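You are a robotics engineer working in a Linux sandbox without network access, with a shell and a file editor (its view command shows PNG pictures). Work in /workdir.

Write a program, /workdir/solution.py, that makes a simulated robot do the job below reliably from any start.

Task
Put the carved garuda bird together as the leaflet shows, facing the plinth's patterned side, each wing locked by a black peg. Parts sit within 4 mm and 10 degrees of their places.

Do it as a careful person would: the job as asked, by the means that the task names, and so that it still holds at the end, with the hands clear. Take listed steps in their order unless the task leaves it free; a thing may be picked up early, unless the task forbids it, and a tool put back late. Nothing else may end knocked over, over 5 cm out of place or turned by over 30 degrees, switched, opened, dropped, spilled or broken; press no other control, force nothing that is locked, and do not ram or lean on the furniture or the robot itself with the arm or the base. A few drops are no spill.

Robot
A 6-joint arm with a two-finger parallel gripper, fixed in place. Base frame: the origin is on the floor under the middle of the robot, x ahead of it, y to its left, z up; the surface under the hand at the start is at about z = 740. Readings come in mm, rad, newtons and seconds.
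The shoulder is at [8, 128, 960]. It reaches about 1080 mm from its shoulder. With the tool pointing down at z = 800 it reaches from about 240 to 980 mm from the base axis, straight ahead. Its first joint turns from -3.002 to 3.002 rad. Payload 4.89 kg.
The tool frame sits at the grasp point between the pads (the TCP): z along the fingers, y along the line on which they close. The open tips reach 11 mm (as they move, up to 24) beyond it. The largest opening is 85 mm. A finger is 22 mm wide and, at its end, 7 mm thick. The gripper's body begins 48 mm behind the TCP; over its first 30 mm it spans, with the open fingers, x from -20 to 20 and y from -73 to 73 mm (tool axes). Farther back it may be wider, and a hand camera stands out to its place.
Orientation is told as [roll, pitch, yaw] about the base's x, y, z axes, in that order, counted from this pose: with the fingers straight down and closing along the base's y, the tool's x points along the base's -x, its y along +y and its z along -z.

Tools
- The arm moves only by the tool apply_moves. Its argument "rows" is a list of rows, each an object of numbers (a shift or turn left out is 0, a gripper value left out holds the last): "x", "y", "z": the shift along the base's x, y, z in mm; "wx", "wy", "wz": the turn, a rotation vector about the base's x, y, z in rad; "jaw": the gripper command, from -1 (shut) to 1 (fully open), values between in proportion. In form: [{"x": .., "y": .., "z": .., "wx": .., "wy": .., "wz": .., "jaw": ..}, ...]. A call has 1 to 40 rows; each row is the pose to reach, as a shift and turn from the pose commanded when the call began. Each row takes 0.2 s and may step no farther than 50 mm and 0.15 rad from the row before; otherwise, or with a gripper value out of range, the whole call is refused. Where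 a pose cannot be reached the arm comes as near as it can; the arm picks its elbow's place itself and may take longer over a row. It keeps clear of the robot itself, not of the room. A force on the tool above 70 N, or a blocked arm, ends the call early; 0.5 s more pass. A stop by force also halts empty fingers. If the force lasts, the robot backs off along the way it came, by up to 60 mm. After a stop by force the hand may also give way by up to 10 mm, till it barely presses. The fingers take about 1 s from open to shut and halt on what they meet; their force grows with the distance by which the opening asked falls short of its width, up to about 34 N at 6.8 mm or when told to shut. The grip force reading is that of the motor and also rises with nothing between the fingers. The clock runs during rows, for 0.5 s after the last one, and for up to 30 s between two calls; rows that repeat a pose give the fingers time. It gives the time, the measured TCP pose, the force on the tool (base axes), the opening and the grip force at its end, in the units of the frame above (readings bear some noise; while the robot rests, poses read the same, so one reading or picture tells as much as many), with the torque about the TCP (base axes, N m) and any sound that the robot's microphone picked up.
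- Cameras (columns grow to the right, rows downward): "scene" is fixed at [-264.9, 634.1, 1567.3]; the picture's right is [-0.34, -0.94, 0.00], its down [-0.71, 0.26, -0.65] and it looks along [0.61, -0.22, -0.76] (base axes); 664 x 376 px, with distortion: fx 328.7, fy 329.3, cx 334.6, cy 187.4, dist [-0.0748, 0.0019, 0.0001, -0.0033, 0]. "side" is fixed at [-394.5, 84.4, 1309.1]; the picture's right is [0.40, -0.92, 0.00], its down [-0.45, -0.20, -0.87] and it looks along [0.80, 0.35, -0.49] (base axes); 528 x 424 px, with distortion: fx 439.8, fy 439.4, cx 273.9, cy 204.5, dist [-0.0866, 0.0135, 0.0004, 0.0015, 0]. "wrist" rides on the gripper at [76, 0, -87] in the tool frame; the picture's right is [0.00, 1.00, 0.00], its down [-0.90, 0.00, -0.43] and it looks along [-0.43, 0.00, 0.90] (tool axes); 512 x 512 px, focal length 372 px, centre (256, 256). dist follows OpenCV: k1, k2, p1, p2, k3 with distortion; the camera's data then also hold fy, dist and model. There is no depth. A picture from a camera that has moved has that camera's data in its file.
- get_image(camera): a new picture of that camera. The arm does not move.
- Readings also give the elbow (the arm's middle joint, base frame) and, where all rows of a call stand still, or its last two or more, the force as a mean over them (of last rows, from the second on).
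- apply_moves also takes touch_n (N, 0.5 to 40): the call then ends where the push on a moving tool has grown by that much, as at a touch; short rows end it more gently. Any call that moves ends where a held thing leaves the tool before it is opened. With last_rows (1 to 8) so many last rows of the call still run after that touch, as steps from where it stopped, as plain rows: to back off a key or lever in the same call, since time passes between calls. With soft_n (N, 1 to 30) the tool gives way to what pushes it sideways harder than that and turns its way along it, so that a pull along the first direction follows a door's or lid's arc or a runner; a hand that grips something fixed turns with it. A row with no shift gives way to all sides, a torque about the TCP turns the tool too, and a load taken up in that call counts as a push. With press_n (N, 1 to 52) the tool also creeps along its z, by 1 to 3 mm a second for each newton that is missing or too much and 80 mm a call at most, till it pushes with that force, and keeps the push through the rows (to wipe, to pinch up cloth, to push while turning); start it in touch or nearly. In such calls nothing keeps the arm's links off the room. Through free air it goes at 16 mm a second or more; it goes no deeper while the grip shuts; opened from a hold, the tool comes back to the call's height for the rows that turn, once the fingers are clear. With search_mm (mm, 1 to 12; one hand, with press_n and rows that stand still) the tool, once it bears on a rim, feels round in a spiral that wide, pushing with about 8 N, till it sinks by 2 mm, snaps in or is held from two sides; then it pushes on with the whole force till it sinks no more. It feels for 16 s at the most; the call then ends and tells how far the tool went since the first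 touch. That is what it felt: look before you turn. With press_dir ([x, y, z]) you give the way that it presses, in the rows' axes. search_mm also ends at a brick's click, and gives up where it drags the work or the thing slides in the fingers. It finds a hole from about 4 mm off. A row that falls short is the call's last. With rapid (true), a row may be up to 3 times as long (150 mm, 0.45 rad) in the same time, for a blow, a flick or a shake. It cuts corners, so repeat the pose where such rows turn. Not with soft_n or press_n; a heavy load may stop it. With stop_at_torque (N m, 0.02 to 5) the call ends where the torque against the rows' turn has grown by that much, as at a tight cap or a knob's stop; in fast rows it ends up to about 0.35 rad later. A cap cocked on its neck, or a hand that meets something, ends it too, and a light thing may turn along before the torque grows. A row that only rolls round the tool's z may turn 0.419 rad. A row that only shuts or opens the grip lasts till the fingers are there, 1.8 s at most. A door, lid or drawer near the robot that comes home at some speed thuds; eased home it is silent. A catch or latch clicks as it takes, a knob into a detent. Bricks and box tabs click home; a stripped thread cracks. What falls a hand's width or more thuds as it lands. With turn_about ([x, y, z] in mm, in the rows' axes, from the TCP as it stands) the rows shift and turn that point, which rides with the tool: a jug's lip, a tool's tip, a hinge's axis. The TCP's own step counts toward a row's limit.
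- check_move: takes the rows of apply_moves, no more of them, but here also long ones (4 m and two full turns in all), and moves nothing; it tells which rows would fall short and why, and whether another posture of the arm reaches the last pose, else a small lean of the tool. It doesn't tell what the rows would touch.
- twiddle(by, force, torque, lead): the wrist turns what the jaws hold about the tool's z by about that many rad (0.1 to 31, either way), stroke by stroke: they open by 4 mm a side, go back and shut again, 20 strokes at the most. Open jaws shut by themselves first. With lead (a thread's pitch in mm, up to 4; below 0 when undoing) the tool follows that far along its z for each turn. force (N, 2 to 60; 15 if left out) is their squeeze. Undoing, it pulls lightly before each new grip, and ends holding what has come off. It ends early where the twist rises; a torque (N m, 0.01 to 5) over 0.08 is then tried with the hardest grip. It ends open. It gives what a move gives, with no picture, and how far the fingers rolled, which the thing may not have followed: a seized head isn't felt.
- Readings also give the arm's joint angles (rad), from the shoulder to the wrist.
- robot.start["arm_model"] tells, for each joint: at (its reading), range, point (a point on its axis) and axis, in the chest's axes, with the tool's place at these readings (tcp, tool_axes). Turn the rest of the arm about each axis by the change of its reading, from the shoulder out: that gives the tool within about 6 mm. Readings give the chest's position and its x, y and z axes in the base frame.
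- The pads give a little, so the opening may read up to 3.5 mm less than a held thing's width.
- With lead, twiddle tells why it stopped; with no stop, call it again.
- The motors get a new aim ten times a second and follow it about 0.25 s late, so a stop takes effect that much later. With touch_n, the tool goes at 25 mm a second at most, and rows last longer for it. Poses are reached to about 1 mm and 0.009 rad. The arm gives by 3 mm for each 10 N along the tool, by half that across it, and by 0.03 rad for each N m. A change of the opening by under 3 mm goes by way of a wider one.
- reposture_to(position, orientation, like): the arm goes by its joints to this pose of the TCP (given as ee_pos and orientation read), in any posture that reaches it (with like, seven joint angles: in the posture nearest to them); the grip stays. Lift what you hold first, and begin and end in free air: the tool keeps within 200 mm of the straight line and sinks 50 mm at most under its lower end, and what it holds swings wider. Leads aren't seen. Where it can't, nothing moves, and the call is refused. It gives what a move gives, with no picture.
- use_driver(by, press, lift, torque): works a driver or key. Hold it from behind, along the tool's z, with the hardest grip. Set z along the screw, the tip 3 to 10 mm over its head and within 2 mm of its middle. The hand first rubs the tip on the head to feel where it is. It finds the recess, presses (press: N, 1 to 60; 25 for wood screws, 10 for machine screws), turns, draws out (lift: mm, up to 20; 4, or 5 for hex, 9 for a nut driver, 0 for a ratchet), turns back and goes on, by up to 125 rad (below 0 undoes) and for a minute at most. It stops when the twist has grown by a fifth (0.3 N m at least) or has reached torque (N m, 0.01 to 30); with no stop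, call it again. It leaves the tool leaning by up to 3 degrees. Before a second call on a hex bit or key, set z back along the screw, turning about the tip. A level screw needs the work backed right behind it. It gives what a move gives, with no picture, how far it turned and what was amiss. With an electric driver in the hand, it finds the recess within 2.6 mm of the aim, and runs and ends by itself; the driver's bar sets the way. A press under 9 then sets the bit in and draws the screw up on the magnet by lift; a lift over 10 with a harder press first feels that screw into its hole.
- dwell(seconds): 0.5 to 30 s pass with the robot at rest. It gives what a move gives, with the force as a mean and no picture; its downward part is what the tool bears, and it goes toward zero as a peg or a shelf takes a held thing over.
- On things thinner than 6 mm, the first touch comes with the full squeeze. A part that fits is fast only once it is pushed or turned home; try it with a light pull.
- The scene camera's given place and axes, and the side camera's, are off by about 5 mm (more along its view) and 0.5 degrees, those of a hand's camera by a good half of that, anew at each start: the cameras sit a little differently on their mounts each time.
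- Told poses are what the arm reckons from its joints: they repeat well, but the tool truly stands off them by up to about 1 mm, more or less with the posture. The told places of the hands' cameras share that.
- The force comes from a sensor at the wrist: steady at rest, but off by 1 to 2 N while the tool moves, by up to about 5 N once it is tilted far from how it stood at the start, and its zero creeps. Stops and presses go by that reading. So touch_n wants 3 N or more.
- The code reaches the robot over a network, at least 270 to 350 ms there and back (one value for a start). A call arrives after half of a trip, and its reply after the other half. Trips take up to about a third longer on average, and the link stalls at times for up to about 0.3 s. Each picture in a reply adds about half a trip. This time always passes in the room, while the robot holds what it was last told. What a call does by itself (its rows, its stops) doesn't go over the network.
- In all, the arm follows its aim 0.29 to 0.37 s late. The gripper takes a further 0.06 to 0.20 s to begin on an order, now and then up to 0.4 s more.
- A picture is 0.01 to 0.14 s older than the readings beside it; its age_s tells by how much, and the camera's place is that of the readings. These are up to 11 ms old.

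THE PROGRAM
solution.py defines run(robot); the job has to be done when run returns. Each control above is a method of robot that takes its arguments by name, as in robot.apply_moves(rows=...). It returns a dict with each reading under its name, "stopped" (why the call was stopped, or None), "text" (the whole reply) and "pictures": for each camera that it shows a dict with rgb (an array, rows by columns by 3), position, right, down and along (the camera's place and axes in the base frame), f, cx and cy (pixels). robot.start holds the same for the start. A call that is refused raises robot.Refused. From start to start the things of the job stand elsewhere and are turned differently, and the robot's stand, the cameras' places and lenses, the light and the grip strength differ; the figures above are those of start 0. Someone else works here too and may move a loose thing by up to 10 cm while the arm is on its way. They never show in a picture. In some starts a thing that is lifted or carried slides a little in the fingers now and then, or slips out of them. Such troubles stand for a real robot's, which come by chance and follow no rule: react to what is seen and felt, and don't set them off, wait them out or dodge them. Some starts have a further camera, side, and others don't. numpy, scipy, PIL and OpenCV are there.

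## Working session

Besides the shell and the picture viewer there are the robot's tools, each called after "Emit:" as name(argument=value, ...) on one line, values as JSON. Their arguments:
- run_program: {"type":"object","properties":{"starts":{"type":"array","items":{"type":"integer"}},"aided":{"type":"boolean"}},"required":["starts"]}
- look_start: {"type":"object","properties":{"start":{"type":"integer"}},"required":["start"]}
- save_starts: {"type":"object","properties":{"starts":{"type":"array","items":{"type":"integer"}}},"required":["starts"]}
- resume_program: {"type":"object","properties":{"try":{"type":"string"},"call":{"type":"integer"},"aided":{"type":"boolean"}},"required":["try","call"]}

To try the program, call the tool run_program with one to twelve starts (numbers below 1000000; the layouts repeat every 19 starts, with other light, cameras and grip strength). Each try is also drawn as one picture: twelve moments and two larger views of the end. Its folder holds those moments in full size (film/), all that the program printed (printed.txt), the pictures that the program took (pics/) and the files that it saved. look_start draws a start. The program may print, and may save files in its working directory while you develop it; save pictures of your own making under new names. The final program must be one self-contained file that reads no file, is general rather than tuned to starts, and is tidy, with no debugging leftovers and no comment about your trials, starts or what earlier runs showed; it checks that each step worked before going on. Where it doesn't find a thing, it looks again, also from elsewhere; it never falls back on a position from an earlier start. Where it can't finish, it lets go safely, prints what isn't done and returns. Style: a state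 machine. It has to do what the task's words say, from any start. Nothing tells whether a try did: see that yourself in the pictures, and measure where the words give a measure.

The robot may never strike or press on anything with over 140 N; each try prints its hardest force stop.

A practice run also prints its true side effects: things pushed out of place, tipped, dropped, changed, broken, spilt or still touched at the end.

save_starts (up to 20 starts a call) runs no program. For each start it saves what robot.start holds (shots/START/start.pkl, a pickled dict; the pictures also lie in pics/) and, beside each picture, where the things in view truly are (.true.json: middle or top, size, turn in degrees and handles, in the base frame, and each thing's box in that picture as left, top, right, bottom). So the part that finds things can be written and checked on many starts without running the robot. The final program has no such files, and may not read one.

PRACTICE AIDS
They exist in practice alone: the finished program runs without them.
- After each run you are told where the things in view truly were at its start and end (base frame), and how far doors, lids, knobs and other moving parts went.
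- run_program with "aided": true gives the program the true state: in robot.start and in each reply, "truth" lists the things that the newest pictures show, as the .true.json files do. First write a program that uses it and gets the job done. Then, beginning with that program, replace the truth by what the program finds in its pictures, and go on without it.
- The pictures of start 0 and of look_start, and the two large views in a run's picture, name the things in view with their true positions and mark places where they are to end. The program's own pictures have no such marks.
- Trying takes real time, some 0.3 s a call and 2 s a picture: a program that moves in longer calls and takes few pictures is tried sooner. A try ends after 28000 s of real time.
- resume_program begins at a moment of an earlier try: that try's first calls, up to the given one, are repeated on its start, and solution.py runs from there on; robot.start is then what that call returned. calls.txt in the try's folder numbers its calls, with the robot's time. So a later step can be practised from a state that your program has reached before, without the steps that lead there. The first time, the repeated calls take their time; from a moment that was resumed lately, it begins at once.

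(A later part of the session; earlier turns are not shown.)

```bash
cd /workdir && cat src/j_scene.py src/k_lookout.py
```

```text
# ----------------------------------------------------------------------------
# What is known of the table and the things on it.
# ----------------------------------------------------------------------------

class TableMap:
    """Which cells of the table's plane have been seen, and which of them are table."""

    CELL = 10.0

    def __init__(self):
        steps = np.arange(-1200, 1201, self.CELL)
        self.cells = np.stack(np.meshgrid(BASE[0] + steps, BASE[1] + steps, [TABLE_Z]), -1)[:, :, 0]
        self.radius = np.linalg.norm((self.cells - BASE)[..., :2], axis=-1)
        self.seen, self.blue = np.zeros((2, *self.radius.shape))

    def add(self, view):
        """Enter a view; gives the mask of the cells that it shows."""
        index, seen = Canvas(view, []).shows(view.local(self.cells))
        seen &= np.linalg.norm(self.cells - view.eye, axis=-1) < 700
        self.seen += seen
        self.blue += seen * (view.suits(index, BLUE) > 0.7)
        return seen

    def top(self):
        """The mask of the table's top, as far as it is known."""
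        blue = ndimage.binary_opening((self.blue > 0.3 * self.seen) & (self.radius > 170), iterations=2)
        labels, count = ndimage.label(ndimage.binary_dilation(blue, iterations=3))
        if not count:
            raise Mishap('the table is not in view')
        blue &= labels == np.bincount(labels[blue]).argmax()
        corners = cv2.convexHull(cv2.findNonZero(blue.astype(np.uint8)))
        return cv2.fillConvexPoly(np.zeros(blue.shape, np.uint8), corners, 1) > 0

    def table(self):
        cells = self.cells[self.top()]
        return Thing('table', np.eye(4), Shape([Solid(np.vstack([cells, cells - 20 * EZ]), BLUE)]))

    def wanted_spots(self, seen_lately, here):
        """Spots from above which much more of the table would be seen, the best first."""
        top = self.top()
        beyond = ndimage.binary_dilation(top, iterations=15) & (self.seen == 0)
        wanted = (top * ramp(seen_lately, 2.4, 0) + beyond) * (self.radius < 1050)
        merit = ndimage.uniform_filter(wanted, 48)[::6, ::6].ravel()
        spots = self.cells[::6, ::6].reshape(-1, 3)
        order = np.argsort(-merit / (1500 + np.linalg.norm(spots - here, axis=1)))
        return spots[order[(merit[order] > 0.08) & (self.radius[::6, ::6].ravel()[order] > 420)]]


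class Scene:
    """The table, the loose things on it, and the bird as far as it is built."""

    def __init__(self, start):
        self.table, self.own_place = None, np.vstack([ring(480, 0, *BASE[:2]), ring(170, 0, *start[:2, 3])])
        self.loose, self.lost = [], []
        self.bird, self.shunned = {}, {}

    def things(self, *but):
        return [thing for thing in (*self.bird.values(), *self.loose) if thing not in but]

    def open_floor(self):
        """The corners of the table and of the robot's own place; walls may stand anywhere beyond."""
        return np.vstack([self.table.vertices, self.own_place])

    def space(self, *but):
        return Space(self.open_floor(), [*self.things(*but), *self.shunned.values()])

    def backdrops(self, views, *but, also=()):
        return [Canvas(view, [self.table, *self.things(*but), *also]) for view in views]

    def to_edge(self, spots):
        edges = ConvexHull(self.table.vertices[:, :2]).equations
        return -(spots[:, :2] @ edges[:, :2].T + edges[:, 2]).max(1)

    def places(self, around=None, reach=150.0, spacing=6.0):
        """A grid of points on the table, all of it or around a point."""
        top = self.table.shape.solids[0]
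        axes = [np.arange(top.low[k], top.high[k], spacing) for k in (0, 1)]
        points = np.stack(np.meshgrid(*axes, [TABLE_Z]), -1).reshape(-1, 3)
        if around is not None:
            points = points[np.linalg.norm((points - around)[:, :2], axis=1) < reach]
        return points[self.to_edge(points) > 15]

    def handiness(self, part, spots):
        """How good some spots are for a part: in easy reach, and with room all round."""
        spots, margin = spots[:, :2], self.to_edge(spots)
        others = np.vstack([thing.cloud for thing in self.things(part)])
        room = KDTree(others[others[:, 2] > TABLE_Z + 5, :2]).query(spots)[0]
        high = KDTree(others[others[:, 2] > min(TABLE_Z + 70, others[:, 2].max() - 1), :2]).query(spots)[0]
        stretch = np.abs(np.linalg.norm(spots - BASE[:2], axis=1) - EASY_REACH)
        return (np.minimum(np.minimum(room, 2 * margin - 60), part.shape.radius + 70)
                + np.minimum(high, 150) / 3 - stretch / 8 - np.maximum(stretch - 220, 0))

    def free_spots(self, part, count=3):
        """Handy spots at which to set a part down."""
        spots = self.places(spacing=20.0)[:, :2]
        merit = self.handiness(part, spots) - np.linalg.norm(spots - part.centre[:2], axis=1) / 40
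        chosen = []
        for _ in range(count):
            chosen.append(np.r_[spots[merit.argmax()], TABLE_Z])
            merit[np.linalg.norm(spots - chosen[-1][:2], axis=1) < 120] = -np.inf
        return chosen

    def missing(self, kinds):
        known = collections.Counter(thing.kind for thing in self.things())
        return list((collections.Counter(kinds) - known).elements())

    def in_slots(self, kind, *but):
        """Parts of a kind as they would stand in those slots of the holders that seem empty."""
        parts = [Thing(kind, holder.pose @ upright((x, y, HEIGHT_IN_HOLDER[kind]), yaw))
                 for holder in self.loose for name, x, y, yaw in SLOTS.get(holder.kind, ()) if name == kind]
        return [part for part in parts
                if all(length(part.centre - other.centre) > 20 for other in self.things(*but))]

    def discover(self, kinds, views, around=None, reach=150.0):
        """Search the views for those of some things that are not yet known."""
        backdrops, places = self.backdrops(views), self.places(around, reach)
        perches = [thing.cloud[thing.cloud[:, 2] > thing.cloud[:, 2].max() - 3][::8]
                   for name, thing in self.bird.items() if name in ('plinth', 'body', 'head')]
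        for kind in self.missing(kinds):
            thing = search(kind, backdrops, places if kind in FURNITURE else np.vstack([places, *perches]),
                           self.in_slots(kind))
            if thing:
                backdrops = [backdrop.plus(thing) for backdrop in backdrops]
                if kind != 'leaflet':
                    self.shunned.pop(kind, None)
                if kind == 'plinth':
                    self.bird[kind] = thing
                else:
                    self.loose.append(thing)

    def add(self, place, thing):
        self.bird[place.name] = thing
        self.bird = {name: self.bird[name] for name in ('plinth', *PLACES) if name in self.bird}

    def remove(self, thing):
        self.loose = [other for other in self.loose if other is not thing]
        self.bird = {name: other for name, other in self.bird.items() if other is not thing}

    def lose(self, thing):
        """Note that a thing is not seen where it was.

        The arm shuns that place till the thing is found; the leaflet's, which is hard to see, for good.
        """
        self.remove(thing)
        self.lost.append(thing)
        self.shunned.setdefault(thing.kind, thing)

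    def take_off(self, name):
        """Note that a part has come off the bird, with what sat on it."""
        self.lost.append(self.bird.pop(name))
        for place in PLACES.values():
            if place.parent == name and place.name in self.bird:
                self.take_off(place.name)

    def move(self, name, thing):
        """Note a new pose of a part of the bird; what sits on that part goes along."""
        motion = thing.pose @ inverse(self.bird[name].pose)
        self.bird[name] = thing
        for child, part in self.bird.items():
            if child in PLACES and PLACES[child].parent == name:
                self.move(child, part.at(motion @ part.pose))

    def ideal(self, name):
        """Where a part sits if every joint is true."""
        if name == 'plinth':
            return self.bird[name].pose
        return self.ideal(PLACES[name].parent) @ PLACES[name].seat

    def seat(self, place, gap=0.0):
        return place.drawn_out(self.bird[place.parent].pose @ place.seat, gap)

    def goal(self, place):
        """Where a part is to go: into its parent as that stands, as true as the play allows."""
        seat = self.seat(place)
        error = turn_between(seat, self.ideal(place.name))
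        error *= min(0.7, 1.5 * DEG / (length(error) + 1e-9))
        return turn(error, apply(place.drawn_out(seat, place.depth), place.tip)) @ seat

    def misfit(self, place, thing):
        return place.misfit(thing.pose, self.seat(place))

    def gap(self, place):
        return self.misfit(place, self.bird[place.name])[0]

    def is_home(self, place):
        if place.name not in self.bird:
            return False
        gap, beside, angle = self.misfit(place, self.bird[place.name])
        return gap < (2.0 if place.kind == 'wing' else 1.5) and beside < 3 and angle < 8 * DEG


# ----------------------------------------------------------------------------
# Looking: the pictures that keep the scene true.
# ----------------------------------------------------------------------------

SURVEY_HEIGHT = TABLE_Z + 350

# How far each part may sit off its seat through the play in its joint, in mm and degrees.
PLAY = collections.defaultdict(lambda: ((0.25, 0.25, 0.2), (1.5, 1.5, 3)),
                               leg=((0.25, 0.25, 0.2), (0.5, 0.5, 3)),
                               body=((1.5, 1.5, 0.2), (0.5, 0.5, 2)),
                               wing=((0.7, 0.3, 0.3), (2, 2, 2)),
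                               peg=((0.2, 0.2, 0.3), (0.7, 0.7, 0.1)))


def true_mount(plinth, backdrops):
    """Where the camera sits on the hand, judged by views of the plinth from all sides."""
    guess = Guess(plinth, (10, 10, 0.3), (0.1, 0.1, 5))
    spread = np.r_[guess.spread, 4, 4, 4, 0.01, 0.01, 0.01]
    change = np.zeros(12)
    for reach in (16, 10, 6, 4, 3, 2):
        thing, rates, measures = guess.moved(change[:6]), [], []
        for backdrop in backdrops(CAMERA_MOUNT @ shift(*change[6:9]) @ turn(change[9:])):
            view, outline = backdrop.view, Outline(thing, backdrop, 5.0)
            rates.append(np.c_[outline.rates(thing.centre),
                               -outline.rates(view.eye) @ np.kron(np.eye(2), view.pose[:3, :3])])
            measures.append(evidence(outline, reach))
        change += robust_step(np.vstack(rates), *np.hstack(measures), reach / 3, change, spread)
    return CAMERA_MOUNT @ shift(*change[6:9]) @ turn(change[9:]), guess.moved(change[:6])


def hidden(point, eye, things):
    ray = point + unit(eye - point) * np.arange(9, length(eye - point), 2.0)[:, None]
    return any(thing.distance(ray, 1) < 0 for thing in things)


def in_sight(thing, backdrop, share=0.6):
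    return backdrop.shows(backdrop.view.local(thing.cloud))[1].mean() > share


def nudged(thing, mm, degrees):
    """The guess that a thing rests as it did, but shifted and turned a little."""
    if thing.kind in FURNITURE:
        return standing(thing, mm, degrees)
    return Guess(thing, (mm, mm, mm / 8), (degrees / 8, degrees / 8, degrees))


def swayed(guess, shifts):
    """A guess, and the same shifted by each of some vectors."""
    mm, degrees = guess.spread[:3], guess.spread[3:] / DEG
    return [guess] + [Guess(guess.thing.at(shift(*vector) @ guess.thing.pose), mm, degrees,
                            shift(*vector) @ guess.frame) for vector in shifts]


class Lookout:
    """Takes pictures with the hand's camera, and keeps the scene true to them."""

    def __init__(self, arm, scene):
        self.arm, self.scene = arm, scene
        self.chart = TableMap()

    def view_of(self, target, distance, elevation, space, screens=(), sides=(), apart=55):
        """A view of a point, from the nearest side that is well apart from some other sides."""
        options = []
        for azimuth, steeper, farther in itertools.product(np.arange(0, 360, 15) * DEG,
                                                           (0, 12, 25), (1, 1.3, 1.8)):
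            tool = vantage(target, distance * farther, azimuth, (elevation + steeper) * DEG)
            if joints_for(tool) is not None:
                crowding = sum(max(0, apart - abs(wrap(azimuth - side)) / DEG) for side in sides)
                options.append((effort(self.arm.aim, tool) + steeper / 8 + 6 * farther + crowding / 6,
                                tool))
        clear = (tool for _, tool in sorted(options, key=lambda option: option[0])
                 if space.reaches(tool)
                 and space.passes([tool], [hand_at(np.eye(4), WIDE_OPEN)], 20, space.floor)
                 and not hidden(target, apply(tool, CAMERA_MOUNT[:3, 3]), screens))
        for tool in itertools.islice(clear, 0, 16, 2):
            if self.arm.travel(tool, space, WIDE_OPEN):
                return self.arm.look()
        return None

    def views_of(self, target, distance, elevations, screens=(), shunned=(), apart=55):
        space, views = self.scene.space(), []
        for elevation in elevations:
            sides = [*shunned, *[np.arctan2(*view.pose[1::-1, 0]) - np.pi / 2 for view in views]]
            view = self.view_of(target, distance, elevation, space, screens, sides, apart)
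            views += [view] if view else []
        if not views and not screens:
            raise Mishap('there is no room to look from')
        return views or self.views_of(target, distance, elevations, (), shunned, apart)

    def glimpse(self):
        """A view from high up; the hand turns on the spot till some of the table is in it."""
        arm = self.arm
        arm.follow(arm.eased(ascent(arm.aim, SURVEY_HEIGHT, 40)))
        above, view = arm.aim, arm.look()
        for yaw in (80, -80):
            if view.share_of(BLUE) < 0.06:
                arm.go(above @ turn(yaw * DEG * EZ))
                view = arm.look()
        return view

    def survey(self):
        """Views of the whole table from above everything that stands on it."""
        views, view, seen = [], self.glimpse(), 0
        while view and len(views) < 20:
            views.append(view)
            seen = seen + self.chart.add(view)
            self.scene.table = self.chart.table()
            space = Space(self.scene.open_floor(), [], SURVEY_HEIGHT - 65)
            spots = [spot for spot in self.chart.wanted_spots(seen, view.eye)
                     if all(unit(other.local(spot))[2] < 0.95 for other in views)]
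            fresh = (self.view_of(spot, 450, 80, space) for spot in spots[:40:2])
            view = next(filter(None, fresh), None)
        return views

    def calibrate(self, views, others=()):
        """Measure the camera's place on the hand, and put the views right; gives the likeness."""
        def backdrops(mount):
            for view in (*views, *others):
                view.pose = view.tool @ mount
            return self.scene.backdrops(showing_plinth, plinth)

        plinth = self.scene.bird['plinth']
        showing_plinth = [view for view in views if view.index(view.project(plinth.centre))]
        self.arm.mount, fitted = true_mount(plinth, backdrops)
        corrected = backdrops(self.arm.mount)
        self.scene.bird['plinth'] = best_look_alike(fitted, corrected)
        return likeness(self.scene.bird['plinth'], corrected)

    def review(self, views, *but):
        """Fit the loose things that are in sight anew, and note those that have gone."""
        scene = self.scene
        for thing in [thing for thing in scene.loose if thing not in but]:
            near = [view for view in views if view.index(view.project(thing.centre))
                    and length(view.eye - thing.centre) < 520]
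            backdrops = [backdrop for backdrop in scene.backdrops(near[-4:], thing)
                         if in_sight(thing, backdrop)]
            if backdrops:
                fitted, merit = best_fit([nudged(thing, 4, 6)], backdrops)
                if merit > LEAST_LIKENESS:
                    thing.pose = fitted.pose
                elif merit < GONE_LIKENESS:
                    scene.lose(thing)

    def locate(self, part):
        """Measure a loose part from close by."""
        scene = self.scene
        views = self.views_of(part.centre, 140 + part.shape.radius, (38, 60, 38), scene.things(part))
        self.review(views, part)
        backdrops = scene.backdrops(views, part)
        hints = [hint for hint in scene.in_slots(part.kind, part) if length(hint.centre - part.centre) < 20]
        fits = [best_look_alike(thing, backdrops)
                for thing in (part, rough_poses(part.kind, backdrops, part.centre)[0], *hints)]
        merits = [likeness(thing, backdrops) for thing in fits]
        if max(merits) < LEAST_LIKENESS:
            scene.lose(part)
            raise Mishap(f'the {part.kind} is not where it was')
        part.pose = fits[np.argmax(merits)].pose

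    def search_near(self, point, elevations):
        """Look round a point of the table for whatever is missing."""
        views = self.views_of(np.r_[point[:2], TABLE_Z + 10], 330, elevations, apart=80)
        self.review(views)
        self.find_fitted(views)
        self.scene.discover(FURNITURE + PARTS, views, point, 260)

    def find_fitted(self, views):
        """See whether parts that are missing sit in their places after all."""
        scene = self.scene
        for name, place in PLACES.items():
            if name not in scene.bird and place.parent in scene.bird and place.kind in scene.missing(PARTS):
                seated, merit = self.find_seated(place, views)
                if merit > LEAST_LIKENESS:
                    scene.add(place, seated)

    def find_bird(self):
        """Find the plinth anew, with all that stands on it."""
        scene, centre = self.scene, self.scene.bird['plinth'].centre
        views = self.views_of(centre, 400, (75, 55, 55))
        plinth = search('plinth', scene.backdrops(views, *scene.bird.values()), scene.places(centre))
        if not plinth:
            raise Mishap('the plinth is not to be seen')
        scene.move('plinth', plinth)

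    def check_bird(self, target, fresh=None):
        """Measure how a freshly fitted part sits, and note which of the others have gone."""
        scene = self.scene
        for _ in range(2):
            frame = scene.bird['plinth'].pose
            screens = [thing for name, thing in scene.bird.items()
                       if thing.kind in ('wing', 'tail') and name != fresh]
            views = self.views_of(apply(frame, target), 200, (33, 42), screens,
                                  yaw_of(frame) + np.array([0, np.pi]))
            merits = self.track_bird(views)
            if merits['plinth'] > LEAST_LIKENESS:
                break
            self.find_bird()
        else:
            raise Mishap('the plinth is not where it was')
        for name, place in PLACES.items():
            thing = scene.bird.get(name)
            if not thing or (name != fresh and merits[name] > GONE_LIKENESS):
                continue
            if any(in_sight(thing, backdrop, 0.2) for backdrop in scene.backdrops(views, thing)):
                scene.bird[name], merit = self.find_seated(place, views)
                if merit < SEATED_LIKENESS:
                    scene.take_off(name)
        self.review(views)

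    def track_bird(self, views, also=(), sways=()):
        """Fit the plinth, then each part within the play of its joint; gives their likenesses."""
        scene, merits = self.scene, {}
        for name in scene.bird:
            thing = scene.bird[name]
            if name == 'plinth':
                guess = standing(thing, 3, 2)
            else:
                place = PLACES[name]
                seat = scene.seat(place, 0 if scene.is_home(place) else scene.gap(place))
                guess = Guess(thing.at(seat), *PLAY[thing.kind], seat)
            fitted, merits[name] = best_fit(swayed(guess, sways if name in ('plinth', 'body') else ()),
                                            scene.backdrops(views, thing, also=also))
            scene.move(name, fitted if merits[name] > GONE_LIKENESS else guess.thing)
        return merits

    def find_seated(self, place, views):
        """The part in a place, however far in it is, and its likeness."""
        mm, degrees = PLAY[place.kind]
        seats = [self.scene.seat(place, gap) for gap in np.arange(0, place.depth, 4)]
        backdrops = self.scene.backdrops(views, self.scene.bird.get(place.name))
        seated, merit = best_fit([Guess(Thing(place.kind, seat), mm + 3 * np.abs(place.way),
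                                        np.multiply(degrees, 2), seat) for seat in seats], backdrops)
        if SEATED_LIKENESS < merit < SURE_LIKENESS:
            # A part that only lies on its place can look much like one that is in it.
            for start in (seated, rough_poses(place.kind, backdrops, seated.centre)[0]):
                lying = best_look_alike(start, backdrops)
                if (self.scene.misfit(place, lying)[2] > 15 * DEG
                        and likeness(lying, backdrops) > merit + 0.08):
                    return lying, 0.0
        return seated, merit

    def note_held(self, part, grasp):
        """See how a part sits in the fingers that have just shut on it."""
        backdrops = self.scene.backdrops([self.arm.look(touching=True)])
        pinch = pose(backdrops[0].view.tool[:3, :3], apply(part.pose, grasp.point))
        part = fit(Guess(part, (0.5, 0.7, 0.1), (0.3, 0.1, 2), pinch), backdrops)
        self.arm.held = HeldPart(part, grasp.point, backdrops[0])
```

```bash
cd /workdir && cat src/l_job.py
```

```text
# ----------------------------------------------------------------------------
# The job, as a state machine. Each state's method returns the next state.
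# ----------------------------------------------------------------------------

State = enum.Enum('State', 'SURVEY CHOOSE SEARCH LOCATE APPROACH SHOVE PICK CARRY INSERT '
                           'PRESS SET_DOWN RELEASE CHECK RECOVER FINISH GIVE_UP DONE')
HOVER = 6.0
LEAST_MATCH = 0.2
MOST_SETBACKS = 16

# A fit or a plan that has no solution sets the job back just as a mishap does.
SETBACKS = (Mishap, ArithmeticError, LookupError, ValueError)

# Where to aim in turn: aside and up for a wing, which binds if low but not if a little high;
# for the other parts, steps along and across the camera's line of sight, and twists.
WING_NUDGES = ((0, 1), (0, 3), (0, -1), (1, 1.5), (-1, 1.5), (0, 5), (0, -3))
NUDGES = ((0, 0, 0), (0, 0, 0), (1.3, 0, 0), (-1.3, 0, 0), (0, 0, 7), (0, 0, -7),
          (2.8, 0, 0), (-2.8, 0, 0), (0, 1.3, 0), (0, -1.3, 0))


class Job:
    def __init__(self, robot):
        self.arm = Arm(robot)
        self.scene = Scene(self.arm.tool)
        self.lookout = Lookout(self.arm, self.scene)
        self.part, self.places, self.plan, self.offset = None, [], None, None
        self.fewest_undone, self.setbacks, self.in_doubt = len(PLACES), 0, False

    def step(self, state):
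        if self.setbacks >= MOST_SETBACKS:
            state = State.GIVE_UP
        try:
            return getattr(self, state.name.lower())()
        except SETBACKS as mishap:
            print(f'{state.name}: {mishap}')
            if isinstance(mishap, Dropped):
                self.scene.lost.append(self.arm.let_go())
            self.setbacks += 1
            return State.RECOVER

    def undone(self):
        return [place for place in PLACES.values() if not self.scene.is_home(place)]

    def survey(self):
        """Find everything on the table, and measure the camera against the plinth."""
        scene, lookout = self.scene, self.lookout
        views = lookout.survey()
        scene.loose.clear()
        scene.discover(['plinth'], views)
        if not scene.bird:
            raise Mishap('the plinth is not to be seen')
        lookout.calibrate(views)
        scene.discover(FURNITURE + PARTS, views)
        plinth = scene.bird['plinth']
        close = lookout.views_of(plinth.centre, 250, (45, 85, 45, 65, 45), scene.things(plinth), apart=65)
        if lookout.calibrate(close, views) < GOOD_LIKENESS:
            scene.bird.clear()
            raise Mishap('the plinth is not where it was')
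        lookout.review(views + close)
        scene.discover(FURNITURE + PARTS, views + close)
        if not scene.missing(FURNITURE):
            scene.shunned.clear()
        elif self.setbacks < 2:
            scene.bird.clear()
            raise Mishap('not all of the large things are to be seen')
        return State.CHOOSE

    def choose(self):
        """Take up the first step of the leaflet that is not done."""
        scene, undone = self.scene, self.undone()
        if len(undone) < self.fewest_undone:
            self.fewest_undone, self.setbacks = len(undone), 0
        if not undone:
            return State.FINISH
        self.plan, self.places = None, [place for place in undone if place.kind == undone[0].kind]
        for place in self.places:
            if place.name in scene.bird:
                self.setbacks += 1
                # A peg that stays far out stands on its wing's tenon.
                if place.kind == 'peg' and scene.gap(place) > 14 and self.setbacks % 2:
                    place = PLACES[place.name.replace('peg', 'wing')]
                self.part, self.places = scene.bird[place.name], [place]
                return State.APPROACH
        parts = [thing for thing in scene.loose if thing.kind == undone[0].kind]
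        if scene.lost or not parts:
            return State.SEARCH
        self.part = max(parts, key=lambda part: tilt_of(part.pose))
        return State.LOCATE

    def search(self):
        """Look where things were lost; failing that, everywhere, and behind the large things."""
        scene, kind = self.scene, self.places[0].kind
        if scene.lost and self.setbacks % 4 < 3:
            thing = scene.lost.pop()
            if thing.kind in scene.missing(FURNITURE + PARTS):
                self.lookout.search_near(thing.centre, (70, 50, 50))
            return State.CHOOSE
        scene.lost.clear()
        scene.discover(FURNITURE + PARTS, self.lookout.survey())
        for thing in scene.things():
            if thing.kind in FURNITURE and kind in scene.missing(PARTS):
                self.lookout.search_near(thing.centre, (35, 35, 35, 35))
        if not any(thing.kind == kind for thing in scene.loose):
            scene.loose = [thing for thing in scene.loose if thing.kind != 'stray']
            self.setbacks += 3
            raise Mishap(f'no {kind} is to be seen')
        return State.CHOOSE

    def locate(self):
        self.lookout.locate(self.part)
        return State.APPROACH

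    def plans(self):
        """Plans for the part, straight to its place or by way of the table, the safest first."""
        scene, part = self.scene, self.part
        goals = {place: same_poses(part.kind, scene.goal(place)) for place in self.places}
        if part in scene.loose:
            return routes(part, goals, scene.space(part), scene.free_spots(part))
        goals = {place: [nearest_same(part.kind, goals[place][0], part.pose)] for place in goals}
        return routes(part, goals, scene.space(part), [])

    def approach(self):
        """Choose a grasp, and bring the open hand up to it."""
        part = self.part
        for plan in self.plans():
            grasp = plan.grasp
            tool = grasp.on(part)
            load = [hand_at(np.eye(4), grasp.width), part.at(inverse(grasp.frame))]
            onward = self.scene.space(part).ways(shift(z=grasp.lift) @ tool,
                                                 plan.halt() @ grasp.frame, load, 30)
            before = tool @ shift(z=-APPROACH)
            if any(onward) and self.arm.travel(before, self.scene.space(), grasp.opening):
                self.plan = plan
                part.tried.append(grasp)
                return State.PICK
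        if part not in self.scene.loose:
            raise Mishap(f'the {part.kind} is out of reach')
        return State.SHOVE

    def shove(self):
        """Push a part that cannot be gripped where it lies toward more room."""
        arm, scene, part = self.arm, self.scene, self.part
        for start, end in itertools.islice(shoves(part, scene.space(part), scene.handiness), 40):
            if arm.travel(start @ shift(z=-APPROACH), scene.space(), 2):
                if arm.feel(start, 4, 6):
                    arm.feel(end, 3, 5)
                arm.feel(arm.aim @ shift(z=-APPROACH), 5, 10)
                part.pose = shift(*(end - start)[:3, 3] * 0.7) @ part.pose
                self.setbacks += 1
                return State.LOCATE
        if self.setbacks % 4 == 3:
            # What stays out of reach may only look like the part, so another one is looked for.
            scene.remove(part)
            scene.loose.append(Thing('stray', part.pose, part.shape))
        raise Mishap(f'the {part.kind} is out of reach')

    def pick(self):
        """Make sure that the part is still there, grip it, and see how it sits in the fingers."""
        arm, scene, part, grasp = self.arm, self.scene, self.part, self.plan.grasp
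        fitted, merit = best_fit([nudged(part, 0.7, 1)], scene.backdrops([arm.look()], part))
        if merit < SEATED_LIKENESS:
            raise Mishap(f'the {part.kind} has been moved')
        part.pose = fitted.pose
        tool = grasp.on(part)
        if not arm.feel(tool, 4, 6):
            if length((arm.tool - tool)[:3, 3]) > 3:
                raise Mishap(f'something is in the way to the {part.kind}')
            arm.go(shift(z=0.5) @ arm.aim)
        arm.grip(0)
        if abs(arm.opening - grasp.width) > 4:
            arm.grip(grasp.opening)
            raise Mishap(f'the fingers missed the {part.kind}')
        scene.remove(part)
        part.pose = tool @ inverse(grasp.frame)
        self.lookout.note_held(part, grasp)
        self.offset = self.offsets()[0]
        return State.PRESS if self.plan.place and self.is_entered() else State.CARRY

    def tool_at(self, gap):
        """The tool's pose with which the held part is so far short of its place."""
        return self.plan.place.drawn_out(self.plan.goal, gap) @ self.offset @ inverse(self.arm.held.pose)

    def misfit(self):
        return self.plan.place.misfit(self.arm.tool @ self.arm.held.pose, self.plan.goal)

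    def is_entered(self):
        gap, beside, angle = self.misfit()
        taper = 8 if self.part.kind == 'wing' else 5
        return -8 < gap < self.plan.place.depth - taper and beside < 7 and angle < 14 * DEG

    def carry(self):
        """Lift the part, and bring it before its place or over its spot on the table."""
        arm, plan = self.arm, self.plan
        arm.go(shift(z=plan.grasp.lift) @ arm.aim, 6)
        if not arm.travel(plan.halt() @ inverse(arm.held.pose), self.scene.space()):
            raise Mishap(f'there is no way to carry the {self.part.kind}')
        return State.INSERT if plan.place else State.SET_DOWN

    def sight(self, touching=False):
        """Look at the held part and the bird, and put the goal right."""
        arm, plan = self.arm, self.plan
        view = arm.look(touching)
        if arm.held.track(self.scene.backdrops([view])[0], touching) < LEAST_MATCH and not touching:
            raise Mishap(f'the {self.part.kind} has slid too far in the fingers')
        anchors = ('plinth', plan.place.parent)
        if not any(in_sight(self.scene.bird[name], Canvas(view, []), 0.15) for name in anchors):
            return
        sways = np.outer((3, 6, 9), plan.goal[:3, :3] @ plan.place.way)
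        merits = self.lookout.track_bird([view], [arm.held.at(view.tool @ arm.held.pose)],
                                         sways if touching and self.part.kind == 'wing' else ())
        if max(merits[name] for name in anchors) < SEATED_LIKENESS:
            raise Mishap('the bird is not where it was')
        plan.goal = nearest_same(self.part.kind, self.scene.goal(plan.place), plan.goal)

    def offsets(self):
        """The aims to try, in the goal's frame."""
        if self.part.kind == 'wing':
            return [shift(0, aside, up) for aside, up in WING_NUDGES]
        along = -unit((inverse(self.plan.goal) @ self.arm.aim @ CAMERA_MOUNT)[:3, 3] * (1, 1, 0))
        return [upright(ahead * along + aside * np.cross(EZ, along), twist * DEG)
                for ahead, aside, twist in NUDGES if not twist or self.part.kind in TWISTING]

    def insert(self):
        """Line the part up by sight and push it in gently; if it meets the rim, aim anew."""
        arm, place = self.arm, self.plan.place
        self.sight()
        hover = self.tool_at(place.depth + HOVER)
        for attempt, self.offset in enumerate(self.offsets()):
            # A wing goes about half way at first: if it binds, the bird sways but the plinth stays put.
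            end = place.depth / 2 - min(attempt, 2) if place.kind == 'wing' else self.plan.short - 2
            arm.feel(hover, 4, 10)
            self.sight()
            hover, mouth = (self.tool_at(place.depth + out) for out in (HOVER, 3))
            arm.follow(line(arm.aim, mouth, 5) + line(mouth, self.tool_at(end), 2), touch=5)
            self.sight(touching=True)
            if self.is_entered():
                return State.PRESS
        raise Mishap(f'the {place.name} does not go in')

    def press(self):
        """Push a part that has entered its place the rest of the way."""
        arm, plan = self.arm, self.plan
        if self.part.kind == 'wing':
            level = self.tool_at(self.misfit()[0])
            arm.follow(line(arm.aim, level, 2) + line(level, self.tool_at(-3), 2), touch=8)
            self.sight(touching=True)
            return State.RELEASE
        way = plan.goal[:3, :3] @ plan.place.way
        for force in (6, 9, 12):
            gap = self.misfit()[0] - plan.short
            if gap > force / 6 and self.is_entered():
                ahead = gap + force / 3 - (arm.aim - arm.tool)[:3, 3] @ way
                arm.feel(shift(*way * ahead) @ arm.aim, 1.5, force)
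                self.sight(touching=True)
        return State.RELEASE

    def set_down(self):
        """Lower the part till it stands."""
        arm, plan = self.arm, self.plan
        arm.held.track(self.scene.backdrops([arm.look()])[0])
        tool = plan.goal @ inverse(arm.held.pose)
        if arm.feel(shift(z=16) @ tool, 3, 6):
            arm.feel(shift(z=-4) @ tool, 1.2, 3)
        return State.RELEASE

    def release(self):
        """Open the fingers and draw them back."""
        arm, plan = self.arm, self.plan
        self.part.pose = arm.let_go().pose
        if plan.place:
            self.scene.add(plan.place, self.part)
        else:
            self.scene.loose.append(self.part)
            self.setbacks += 1
        arm.grip(plan.opening)
        arm.go(arm.aim @ shift(z=-APPROACH), 6)
        return State.CHECK if plan.place or self.in_doubt else State.LOCATE

    def check(self):
        """See where the bird stands, and whether the part sits in its place."""
        place, plinth = self.plan.place or self.places[0], self.scene.bird['plinth']
        target = apply(inverse(plinth.pose), self.scene.ideal(place.name)[:3, 3]) + (place.depth + 8) * EZ
        self.lookout.check_bird(np.minimum(target, 160), place.name)
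        self.in_doubt = False
        return State.CHOOSE

    def refuges(self):
        """Plans to put the held part back where it was, or to lay it down at a free spot."""
        arm, part, grasp, space = self.arm, self.part, self.plan.grasp, self.scene.space()
        hold = Grasp(inverse(arm.held.pose), grasp.point, grasp.width, 0.0)
        plans = [Plan(grasp, part.pose, grasp.opening)]
        for lying, spot in itertools.product((part, part.at(grasp.on(part) @ arm.held.pose)),
                                             self.scene.free_spots(part)):
            goal = on_table(part.kind, shift(*spot - lying.centre) @ lying.pose)
            if (above_table(goal @ hold.frame, hold.width) > 0
                    and room_to_open(part.at(goal), hold, space, (10,))):
                plans.append(Plan(grasp, goal, grasp.width + 10))
        return [plan for plan in plans
                if any(space.ways(arm.aim, plan.halt() @ hold.frame, arm.load, 30))] or plans

    def recover(self):
        """Get clear after a mishap; a part that is still held goes back to where it was."""
        arm, scene, plan = self.arm, self.scene, self.plan
        if arm.held:
            if plan.place and self.is_entered():
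                return State.RELEASE
            if plan.place and self.misfit()[1] < 10:
                arm.go(self.tool_at(plan.place.depth + STAND_OFF), 6)
            refuges, self.in_doubt = self.refuges(), True
            self.plan = refuges[0 if plan.place else self.setbacks % len(refuges)]
            return State.CARRY
        if scene.table:
            arm.feel(scene.space().retreat(arm.aim), 5, 15)
        if not scene.bird:
            return State.SURVEY
        if plan and plan.place and length((arm.tool - plan.goal)[:2, 3]) < 200:
            if plan.place.name not in scene.bird:
                scene.add(plan.place, self.part.at(plan.place.drawn_out(plan.goal, 5)))
            return State.CHECK
        return State.CHOOSE

    def finish(self):
        """Check every part once more, and take the hand away."""
        self.lookout.check_bird((0, 0, 140))
        if self.undone():
            self.setbacks += 1
            return State.CHOOSE
        self.arm.travel(shift(z=80) @ self.arm.aim, self.scene.space())
        print('The bird is put together.')
        return State.DONE

    def give_up(self):
        """Lay down what is held, get clear, and say what is left."""
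        arm, scene = self.arm, self.scene
        try:
            if arm.held:
                spot = scene.free_spots(self.part)[0]
                arm.travel(shift(*(spot - arm.aim[:3, 3])[:2]) @ arm.aim, scene.space())
                arm.feel(shift(z=TABLE_Z - arm.aim[2, 3]) @ arm.aim, 3, 5)
            arm.held = None
            arm.grip(min(WIDE_OPEN, arm.opening + 20))
            arm.feel(shift(z=80) @ arm.aim, 5, 15)
        except SETBACKS as mishap:
            print(f'GIVE_UP: {mishap}')
        print('Not done:', ', '.join(place.name for place in self.undone()) or 'the last check')
        return State.DONE


def run(robot):
    job, state = Job(robot), State.SURVEY
    while state is not State.DONE:
        state = job.step(state)
```

```bash
cd /workdir && sed -n 1,260p src/f_finding.py; cat dev/build.sh dev/clean.sh dev/tools.py
```

```text
# ----------------------------------------------------------------------------
# Finding things: a coarse search by colours, then a close fit to edges.
# ----------------------------------------------------------------------------

SURE_LIKENESS = 0.75
GOOD_LIKENESS = 0.65
LEAST_LIKENESS = 0.55
SEATED_LIKENESS = 0.45
GONE_LIKENESS = 0.3


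class Guess:
    """A thing's expected pose, and how far it may be off in the axes of some frame."""

    def __init__(self, thing, mm=10.0, degrees=20.0, frame=None):
        self.thing = thing
        self.frame = shift(*thing.centre) if frame is None else frame
        self.spread = np.r_[np.broadcast_to(mm, 3), np.broadcast_to(degrees, 3) * DEG]
        self.axes = np.kron(np.eye(2), self.frame[:3, :3])

    def moved(self, change):
        motion = shift(*change[:3]) @ turn(change[3:])
        return self.thing.at(self.frame @ motion @ inverse(self.frame) @ self.thing.pose)


def standing(thing, mm=10.0, degrees=20.0):
    """The guess that a thing stands upright, on the table or in its holder."""
    frame = upright(thing.centre, yaw_of(thing.pose)) @ shift(*-thing.shape.centre)
    frame[2, 3] = TABLE_Z + HEIGHT_IN_HOLDER.get(thing.kind, 0)
    return Guess(thing.at(frame), (mm, mm, 0.1), (0.05, 0.05, degrees), frame)


def evidence(outline, reach):
    """An outline's offsets and weights. Its errors go together, so a long one counts no more."""
    offsets, sure = outline.measure(reach)
    return offsets, sure * 25 / (25 + sure.sum())


def robust_step(rates, offsets, sure, scale, change, spread):
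    """The step that brings edges onto the picture's, heeding neither strays nor wild moves."""
    step = np.zeros(len(change))
    for _ in range(5):
        weights = sure / (1 + ((offsets - rates @ step) / scale) ** 2)
        matrix = rates.T @ (rates * weights[:, None]) + np.diag(spread ** -2.0)
        step = np.linalg.solve(matrix, rates.T @ (weights * offsets) - change / spread ** 2)
    return step


def fit(guess, backdrops, reaches=(7, 5, 3, 2)):
    """The thing, moved from the guess till its outline lies on the pictures' edges."""
    change = np.zeros(6)
    for reach in reaches:
        outlines = [Outline(guess.moved(change), backdrop) for backdrop in backdrops]
        pivot = apply(guess.frame, change[:3])
        rates = np.vstack([outline.rates(pivot) for outline in outlines]) @ guess.axes
        offsets, sure = np.hstack([evidence(outline, reach) for outline in outlines])
        change += robust_step(rates, offsets, sure, reach / 3, change, guess.spread)
    return guess.moved(change)


def likeness(thing, backdrops):
    """From 0 to 1, how well the pictures show both the thing's colours and its edges."""
    points, normals, colours, _ = thing.shape.skin(1500)
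    points, normals = apply(thing.pose, points), normals @ thing.pose[:3, :3].T
    suits, found = [], []
    for backdrop in backdrops:
        view = backdrop.view
        index, seen = backdrop.plus(thing).shows(view.local(points), 2.0)
        seen &= (unit(view.eye - points) * normals).sum(1) > 0.3
        suits.extend(view.suits(index, colours)[seen])
        outline = Outline(thing, backdrop)
        offsets, sure = outline.measure(3, plain=1.0)
        # From close by, a peg's wooden shaft stands out even against wood.
        close_peg = thing.kind == 'peg' and length(view.eye - thing.centre) < 290
        telling = (outline.inside != outline.outside) | close_peg
        found.extend((sure / (1 + (offsets / 2) ** 2))[telling])
    above_top = ramp(points[:, 2].min(), TABLE_Z - 8, TABLE_Z - 3)
    return above_top * np.sqrt(sum(suits) / (len(suits) + 5) * sum(found) / (len(found) + 3))


def best_fit(guesses, backdrops, enough=1.0):
    """The best of the fits from some guesses and its likeness, or the first that is good enough."""
    best, most = None, -1.0
    for guess in guesses:
        thing = fit(guess, backdrops)
        merit = likeness(thing, backdrops)
        if merit > most:
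            best, most = thing, merit
        if most > enough:
            break
    return best, most


def gains(shape, rotations, centres, backdrops, count):
    """For many poses of a shape: the area, in square mm, that it explains in the pictures."""
    points, normals, colours, area = shape.skin(count)
    points, normals = (points - shape.centre).astype(np.float32), normals.astype(np.float32)
    total = np.zeros(len(centres))
    for backdrop in backdrops:
        view = backdrop.view
        turns = (np.swapaxes(rotations, 1, 2) @ view.pose[:3, :3]).astype(np.float32)
        middles = view.local(centres).astype(np.float32)
        index, seen = backdrop.shows(points @ turns + middles[:, None])
        facing = np.maximum(-np.einsum('nij,nj->ni', turns, unit(middles)) @ normals.T, 0)
        total += (backdrop.surplus(index, colours) * seen * facing).sum(1)
    return total * area


def likely_spots(shape, backdrops, spots, count):
    """The few of these spots where the pictures show most of a shape's colours unexplained."""
    colours = shape.skin(1500)[2]
    total, seen_in = np.zeros(len(spots)), np.full(len(spots), 0.7)
    for backdrop in backdrops:
        view = backdrop.view
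        index, seen = backdrop.shows(view.local(spots))
        if not seen.any():
            continue
        size = int(0.8 * shape.radius * view.focal / np.median(view.local(spots[seen])[:, 2]))
        for colour in set(colours) - {HOLE, PATTERN, WHITE}:
            spare = ramp(backdrop.surplus(np.arange(len(view.maps)), colour), 0.4, 0.9)
            spare = cv2.blur(cv2.blur(spare.reshape(view.height, -1), (size, size)), (size, size))
            total += np.sqrt(np.mean(colours == colour) * np.abs(spare.take(index))) * seen
        seen_in += seen
    merit, chosen = total / seen_in, []
    while len(chosen) < count and merit.max() > 0.03:
        chosen.append(spots[merit.argmax()])
        merit[np.linalg.norm((spots - chosen[-1])[:, :2], axis=1) < 0.8 * shape.radius] = 0
    return chosen


@functools.cache
def trial_rotations(level):
    """Rotations spread over all ways to lie, or over all ways to stand level."""
    ups = [EZ] if level else [up for up in itertools.product((-1, 0, 1), repeat=3) if any(up)]
    return np.array([(turn(yaw * DEG * EZ) @ turn(turn_onto(unit(up), EZ)))[:3, :3]
                     for up in ups for yaw in range(0, 360, 15)])


def climb(kind, rotations, centres, backdrops, sizes, count):
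    """Better many poses at once by ever smaller random steps; gives them best first."""
    shape, random, tries = SHAPES[kind], np.random.default_rng(0), 16
    free = np.array([1, 1, 0, 0, 0, 1]) if kind in FURNITURE else np.ones(6)
    for size in sizes:
        steps = random.normal(size=(len(centres), tries, 6)) * size * free
        steps *= random.random(steps.shape) < 0.6
        steps[:, 0] = 0
        steps = steps.reshape(-1, 6)
        rotations = Rotation.from_rotvec(steps[:, 3:]).as_matrix() @ np.repeat(rotations, tries, 0)
        centres = np.repeat(centres, tries, 0) + steps[:, :3] * shape.radius / 2
        lowest = (rotations[:, 2] @ (shape.vertices - shape.centre).T).min(1)
        centres[:, 2] = np.maximum(centres[:, 2], TABLE_Z - 1 - lowest)
        merit = gains(shape, rotations, centres, backdrops, count)
        best = merit.reshape(-1, tries).argmax(1) + np.arange(0, len(merit), tries)
        best = best[np.argsort(-merit[best])]
        rotations, centres = rotations[best], centres[best]
    return rotations, centres


def rough_poses(kind, backdrops, spot):
    """A few things of a kind near a spot, in the poses that suit the pictures' colours best."""
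    shape = SHAPES[kind]
    rotations = trial_rotations(kind in FURNITURE)
    centres = np.tile(spot, (len(rotations), 1))
    best = np.argsort(-gains(shape, rotations, centres, backdrops, 150))[:48]
    rotations, centres = climb(kind, rotations[best], centres[best], backdrops, [0.25] * 5, 150)
    rotations, centres = climb(kind, rotations[:12], centres[:12], backdrops,
                               np.geomspace(0.2, 0.02, 12), 400)
    return [Thing(kind, pose(rotation, centre) @ shift(*-shape.centre))
            for rotation, centre in zip(rotations, centres)]


def gain_of(thing, backdrops):
    return gains(thing.shape, thing.pose[None, :3, :3], thing.centre[None], backdrops, 1500)[0]


HALF_TURNS = [np.pi * axis for axis in (EX, EY, EZ)]
LOOK_ALIKE_TURNS = {'plinth': [np.pi * EZ], 'leg holder': [np.pi * EZ],
                    'wing holder': [np.pi * EZ], 'body': HALF_TURNS,
                    'leg': [angle * DEG * EZ for angle in range(30, 360, 30)],
                    'neck': [angle * DEG * EZ for angle in (18, 36, 54, 72)],
                    'crest': [angle * DEG * EY for angle in (-80, -40, 40, 80)],
                    'head': [angle * DEG * EY for angle in (-30, 30, 180)]}
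LOOK_ALIKE_SHIFTS = {'leaflet': (-50, -25, 25, 50)}


def settle(thing, backdrops):
    """Fit a thing freely; if it then stands upright, fit it as standing."""
    if thing.kind in FURNITURE:
        return fit(standing(thing), backdrops, (12, 7, 5, 3))
    thing = fit(Guess(thing), backdrops)
    guess = standing(thing)
    if tilt_of(thing.pose) < 6 * DEG and length(guess.thing.centre - thing.centre) < 2.5:
        thing = fit(guess, backdrops, (3, 2))
    return thing


def lying_pegs(peg):
    """A peg laid every way round its head: on wood, only its head stands out by colour."""
    head = apply(peg.pose, PEG_HEAD)
    return [peg.at(upright(head, yaw * DEG) @ turn(90 * DEG * EX) @ shift(*-PEG_HEAD))
            for yaw in range(0, 360, 10)]


def best_look_alike(thing, backdrops):
    """Of a pose and those that are easily taken for it, the one that fits best."""
    motions = [np.eye(4), *[shift(x) for x in LOOK_ALIKE_SHIFTS.get(thing.kind, ())],
               *[turn(vector, thing.shape.centre) for vector in LOOK_ALIKE_TURNS.get(thing.kind, ())]]
    fits = [settle(thing.at(thing.pose @ motion), backdrops) for motion in motions]
    if thing.kind == 'peg' and likeness(fits[0], backdrops) < SURE_LIKENESS:
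        fits += [settle(peg, backdrops) for peg in lying_pegs(fits[0])]
    return max(fits, key=lambda other: likeness(other, backdrops))


def showing(backdrops, point, count=4):
    """The backdrops whose views have a point nearest to their middles."""
    inside = [backdrop for backdrop in backdrops if backdrop.view.index(backdrop.view.project(point))]
    return sorted(inside, key=lambda backdrop: -unit(backdrop.view.local(point))[2])[:count]


def best_of(kind, candidates, backdrops, hints=()):
    """Of some roughly placed things, the one that explains most once it is fitted; or None."""
    rough, enough = [], 0.04 * SHAPES[kind].radius ** 2
    for thing in (*hints, *candidates):
        near = showing(backdrops, thing.centre)
        if near:
            gain = gain_of(thing, near) / (len(near) + 0.5)
            rough.append((max(gain, enough * (thing in hints)), thing, near))
    best, most = None, enough * LEAST_LIKENESS ** 3
    for gain, thing, near in sorted(rough, key=lambda entry: -entry[0]):
        if gain > most:
            thing = best_look_alike(thing, near)
            merit = likeness(thing, near)
            if merit > (0.4 if kind in FURNITURE else LEAST_LIKENESS) and gain * merit ** 3 > most:
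                best, most = thing, gain * merit ** 3
    return best


def search(kind, backdrops, places, hints=()):
    """A thing of a kind, over one of these places or like one of the hints; or None."""
    def roughly_at(some):
        return [rough_poses(kind, showing(backdrops, spot), spot)[0] for spot in some]

    shape = SHAPES[kind]
    heights = [shape.centre[2]] if kind in FURNITURE else np.arange(5, 30 + shape.radius, 10)
    spots = likely_spots(shape, backdrops, np.vstack([places + z * EZ for z in heights]), 10)
    return (best_of(kind, roughly_at(spots[:4]), backdrops, hints)
            or best_of(kind, roughly_at(spots[4:]), backdrops))


# ----------------------------------------------------------------------------
# Following a part that may slide in the fingers.
# ----------------------------------------------------------------------------

def lattice(*axes):
    return np.array(list(itertools.product(*axes)))


# A slide: mm down, across and between the pads; degrees about their normal; twist; roll.
#!/bin/bash
# usage: build.sh [STOP expr] [resume pickle]
cd /workdir
cat src/*.py > solution.py
python3 - "$1" "$2" >> solution.py <<'P'
import sys
print(f'\nSTOP = {sys.argv[1] or "False"!r}\nRESUME = {sys.argv[2] and "/workdir/"+sys.argv[2]!r}')
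import os
print(f'DROPS = dict({os.environ.get("DROPS","")})')
P
cat dev/trace.py >> solution.py
python3 dev/names.py; python3 -c "import solution" && echo built
#!/bin/bash
cd /workdir; cat src/*.py > solution.py; python3 dev/names.py; python3 -c "import solution" && echo clean built
NAMES={'bird plinth':'plinth','carved bird body':'body','bird leg':'leg','carved wing':'wing','black locking peg':'peg','fan-shaped tail':'tail','bird neck':'neck','beaked bird head':'head','red crest':'crest','leg holder':'leg holder','wing holder':'wing holder','bird leaflet':'leaflet'}
TC={'plinth':(0,0,14),'body':(0,-1,28),'leg':(0,-5,40.5),'wing':(51.5,0,33),'peg':(0,0,23.5),'tail':(0,0,55),'neck':(0,0,28),'head':(0,-10,16),'crest':(0,0,22.5),'leg holder':(0,0,11),'wing holder':(0,0,13),'leaflet':(0,0,132.5)}
def true_thing(t):
    k=NAMES[t['name']]
    return Thing(k,upright(t['centre'],t['yaw']*DEG)@turn(EX*t['tilt']*DEG)@shift(*-np.array(TC[k],float)))
def show(t): return f"{t.kind} {np.round(apply(t.pose,TC[t.kind]),1)} yaw {yaw_of(t.pose)/DEG:.1f} tilt {tilt_of(t.pose)/DEG:.1f}"
def overlay(view,things,h=256,size=512,c=None,flip=True,hand=False):
    c=np.array([256,256]) if c is None else np.round(c).astype(int); z=size/2/h
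    im=cv2.getRectSubPix(view.rgb,(2*h,2*h),(c[0]-.5,c[1]-.5))
    im=np.clip(cv2.resize(im,(size,size),interpolation=cv2.INTER_CUBIC),0,255).astype(np.uint8)[:,:,::-1].copy()
    for t in things:
        o=Outline(t,Canvas(view,[o for o in things if o is not t]),max(1.,4/z))
        for p,same in zip((o.pixels-c+h+.5)*z-.5,o.inside==o.outside): cv2.circle(im,tuple(np.round(p*4).astype(int)),2,(255,0,255) if same else (0,255,0),-1,cv2.LINE_AA,2)
    return im[::-1,::-1].copy() if flip else im
def views4(pat,w=85):
    D=pickle.load(open('/workdir/tmp/delta4.pkl','rb')); V=[]
    for fn in sorted(glob.glob(pat)):
        d=pickle.load(open(fn,'rb')); v=View(d['pictures']['wrist'],d.get('last',{}).get('width',w),CAMERA_MOUNT@D,np.array([0,.03])); v.name=fn; v.truth=d.get('truth'); V.append(v)
    return V
TAB=Thing('table',np.eye(4),Shape([box(BLUE,(-400,1200),(100,900),(700,740))]))
def grid(c,r,s=5): 
    a=np.arange(-r,r+1,s); return np.stack(np.meshgrid(a,a),-1).reshape(-1,2)+np.array(c[:2],float)
import inspect
def pfit(fn,sets,prior=1.5,reaches=(5,3,3,2,2,2),others=(),verbose=True):
    """sets: [(views,pose)]"""
    sig=inspect.signature(fn).parameters; names=list(sig); p0=np.array([float(sig[n].default) for n in names]); n=len(p0)
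    nv=sum(len(s[0]) for s in sets); x=np.zeros(n+6*len(sets)+2*nv)
    spread=np.r_[np.full(n,prior),np.tile([9,9,9,.2,.2,.2],len(sets)),np.full(2*nv,.3)]
    BB=[[Canvas(v,[TAB,*(s[2] if len(s)>2 else others)]) for v in s[0]] for s in sets]
    for reach in reaches:
        S=fn(*(p0+x[:n])); E=np.vstack([p.ends for p in S.pieces]); EC=np.concatenate([[p.colour]*len(p.ends) for p in S.pieces]); dE=[]
        for k in range(n):
            S2=fn(*(p0+x[:n]+.02*np.eye(n)[k]))
            def near(p,q):
                d=q.vertices[np.linalg.norm(p.ends[:,:,None]-q.vertices,axis=3).argmin(2)]-p.ends
                return d*(np.linalg.norm(d,axis=2,keepdims=True)<.1)/.02
            dE.append(np.vstack([near(p,q) for p,q in zip(S.pieces,S2.pieces)]))
        dE=np.array(dE).reshape(n,len(E),2,3); R,O,W=[],[],[]; j=0; ths=[]
        for i,(s,B) in enumerate(zip(sets,BB)):
            g=Guess(Thing(fn.__name__,s[1],S),frame=shift(*s[1][:3,3])); c=x[n+6*i:][:6]; th=g.moved(c); ths.append(th)
            for b in B:
                o=Outline(th,b,2.); off,sure=o.measure(reach); r=o.rates(apply(g.frame,c[:3])); P=apply(inverse(th.pose),o.points)
                d=E[:,1]-E[:,0]; a=np.clip(((P[:,None]-E[:,0])*d).sum(2)/(d*d).sum(1),0,1); e=(np.linalg.norm(E[:,0]+a[...,None]*d-P[:,None],axis=2)+(EC!=o.inside[:,None])).argmin(1); a=a[np.arange(len(e)),e][:,None]
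                J=np.zeros((len(P),len(x))); J[:,:n]=np.einsum('knd,nd->nk',dE[:,e,0]*(1-a)+dE[:,e,1]*a,r[:,:3]@th.pose[:3,:3]); J[:,n+6*i:n+6*i+6]=r; q=n+6*len(sets)+2*j; J[:,q:q+2]=o.normals; j+=1
                R.append(J);O.append(off-o.normals@x[q:q+2]);W.append(sure)
        O=np.concatenate(O);W=np.concatenate(W); x+=robust_step(np.vstack(R),O,W*4,reach/3,x,spread)
    if verbose: print(fn.__name__,'res',np.median(abs(O[W>.5])).round(2),','.join(f'{k}={v:.2f}' for k,v in zip(names,p0+x[:n])),[show(t) for t in ths if t.kind in TC])
    return ths
import pickle
def _pid(o):
    if isinstance(o,type) and globals().get(o.__name__) is o and o.__name__ not in('Rotation',): return ('class',o.__name__)
    if isinstance(o,Shape):
        for k,s in SHAPES.items():
            if s is o: return ('shape',k)
    if isinstance(o,Place) and o.name in PLACES: return ('place',o.name)
    if type(o).__name__=='Tap': return ('robot',0)
    if isinstance(o,enum.Enum): return ('state',o.name)
    if isinstance(o,View): return ('view',0)
def dump(o,fn):
    class P(pickle.Pickler):
        def persistent_id(s,o): return _pid(o)
    with open(fn,'wb') as f: P(f).dump(o)
def undump(fn,robot=None):
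    class U(pickle.Unpickler):
        def persistent_load(s,p): return {'class':lambda n:globals()[n],'shape':SHAPES.get,'place':PLACES.get,'robot':lambda n:robot,'state':lambda n:State[n],'view':lambda n:None}[p[0]](p[1])
    return U(open(fn,'rb')).load()
def rundir(r):
    import glob
    return sorted(glob.glob(f'/workdir/runs/*{r}' if '_' in str(r) else f'/workdir/runs/{int(r):03d}_*'))[-1]
def getv(r,n,mount=None):
    d=undump(f'{rundir(r)}/v/{n:04d}.pkl'); p=d['pic']; p['rgb']=cv2.imdecode(p['rgb'],1)
    v=View(p,d['opening'],d['mount'] if mount is None else mount,d['cast']); v.job=d['job']; v.truth=d['truth']; v.n=n
    return v
def vnums(r):
    import os
    return sorted(int(f[:4]) for f in os.listdir(rundir(r)+'/v'))
def gets(r,n):
    import glob
    return undump([f for f in sorted(glob.glob(rundir(r)+'/s/*'),key=os.path.getmtime) if int(f.split('/')[-1][:4])>=n][0])['job']
def _old(s, n):
    if n != 'tried': raise AttributeError(n)
    s.tried = []; return s.tried
Thing.__getattr__ = _old
```

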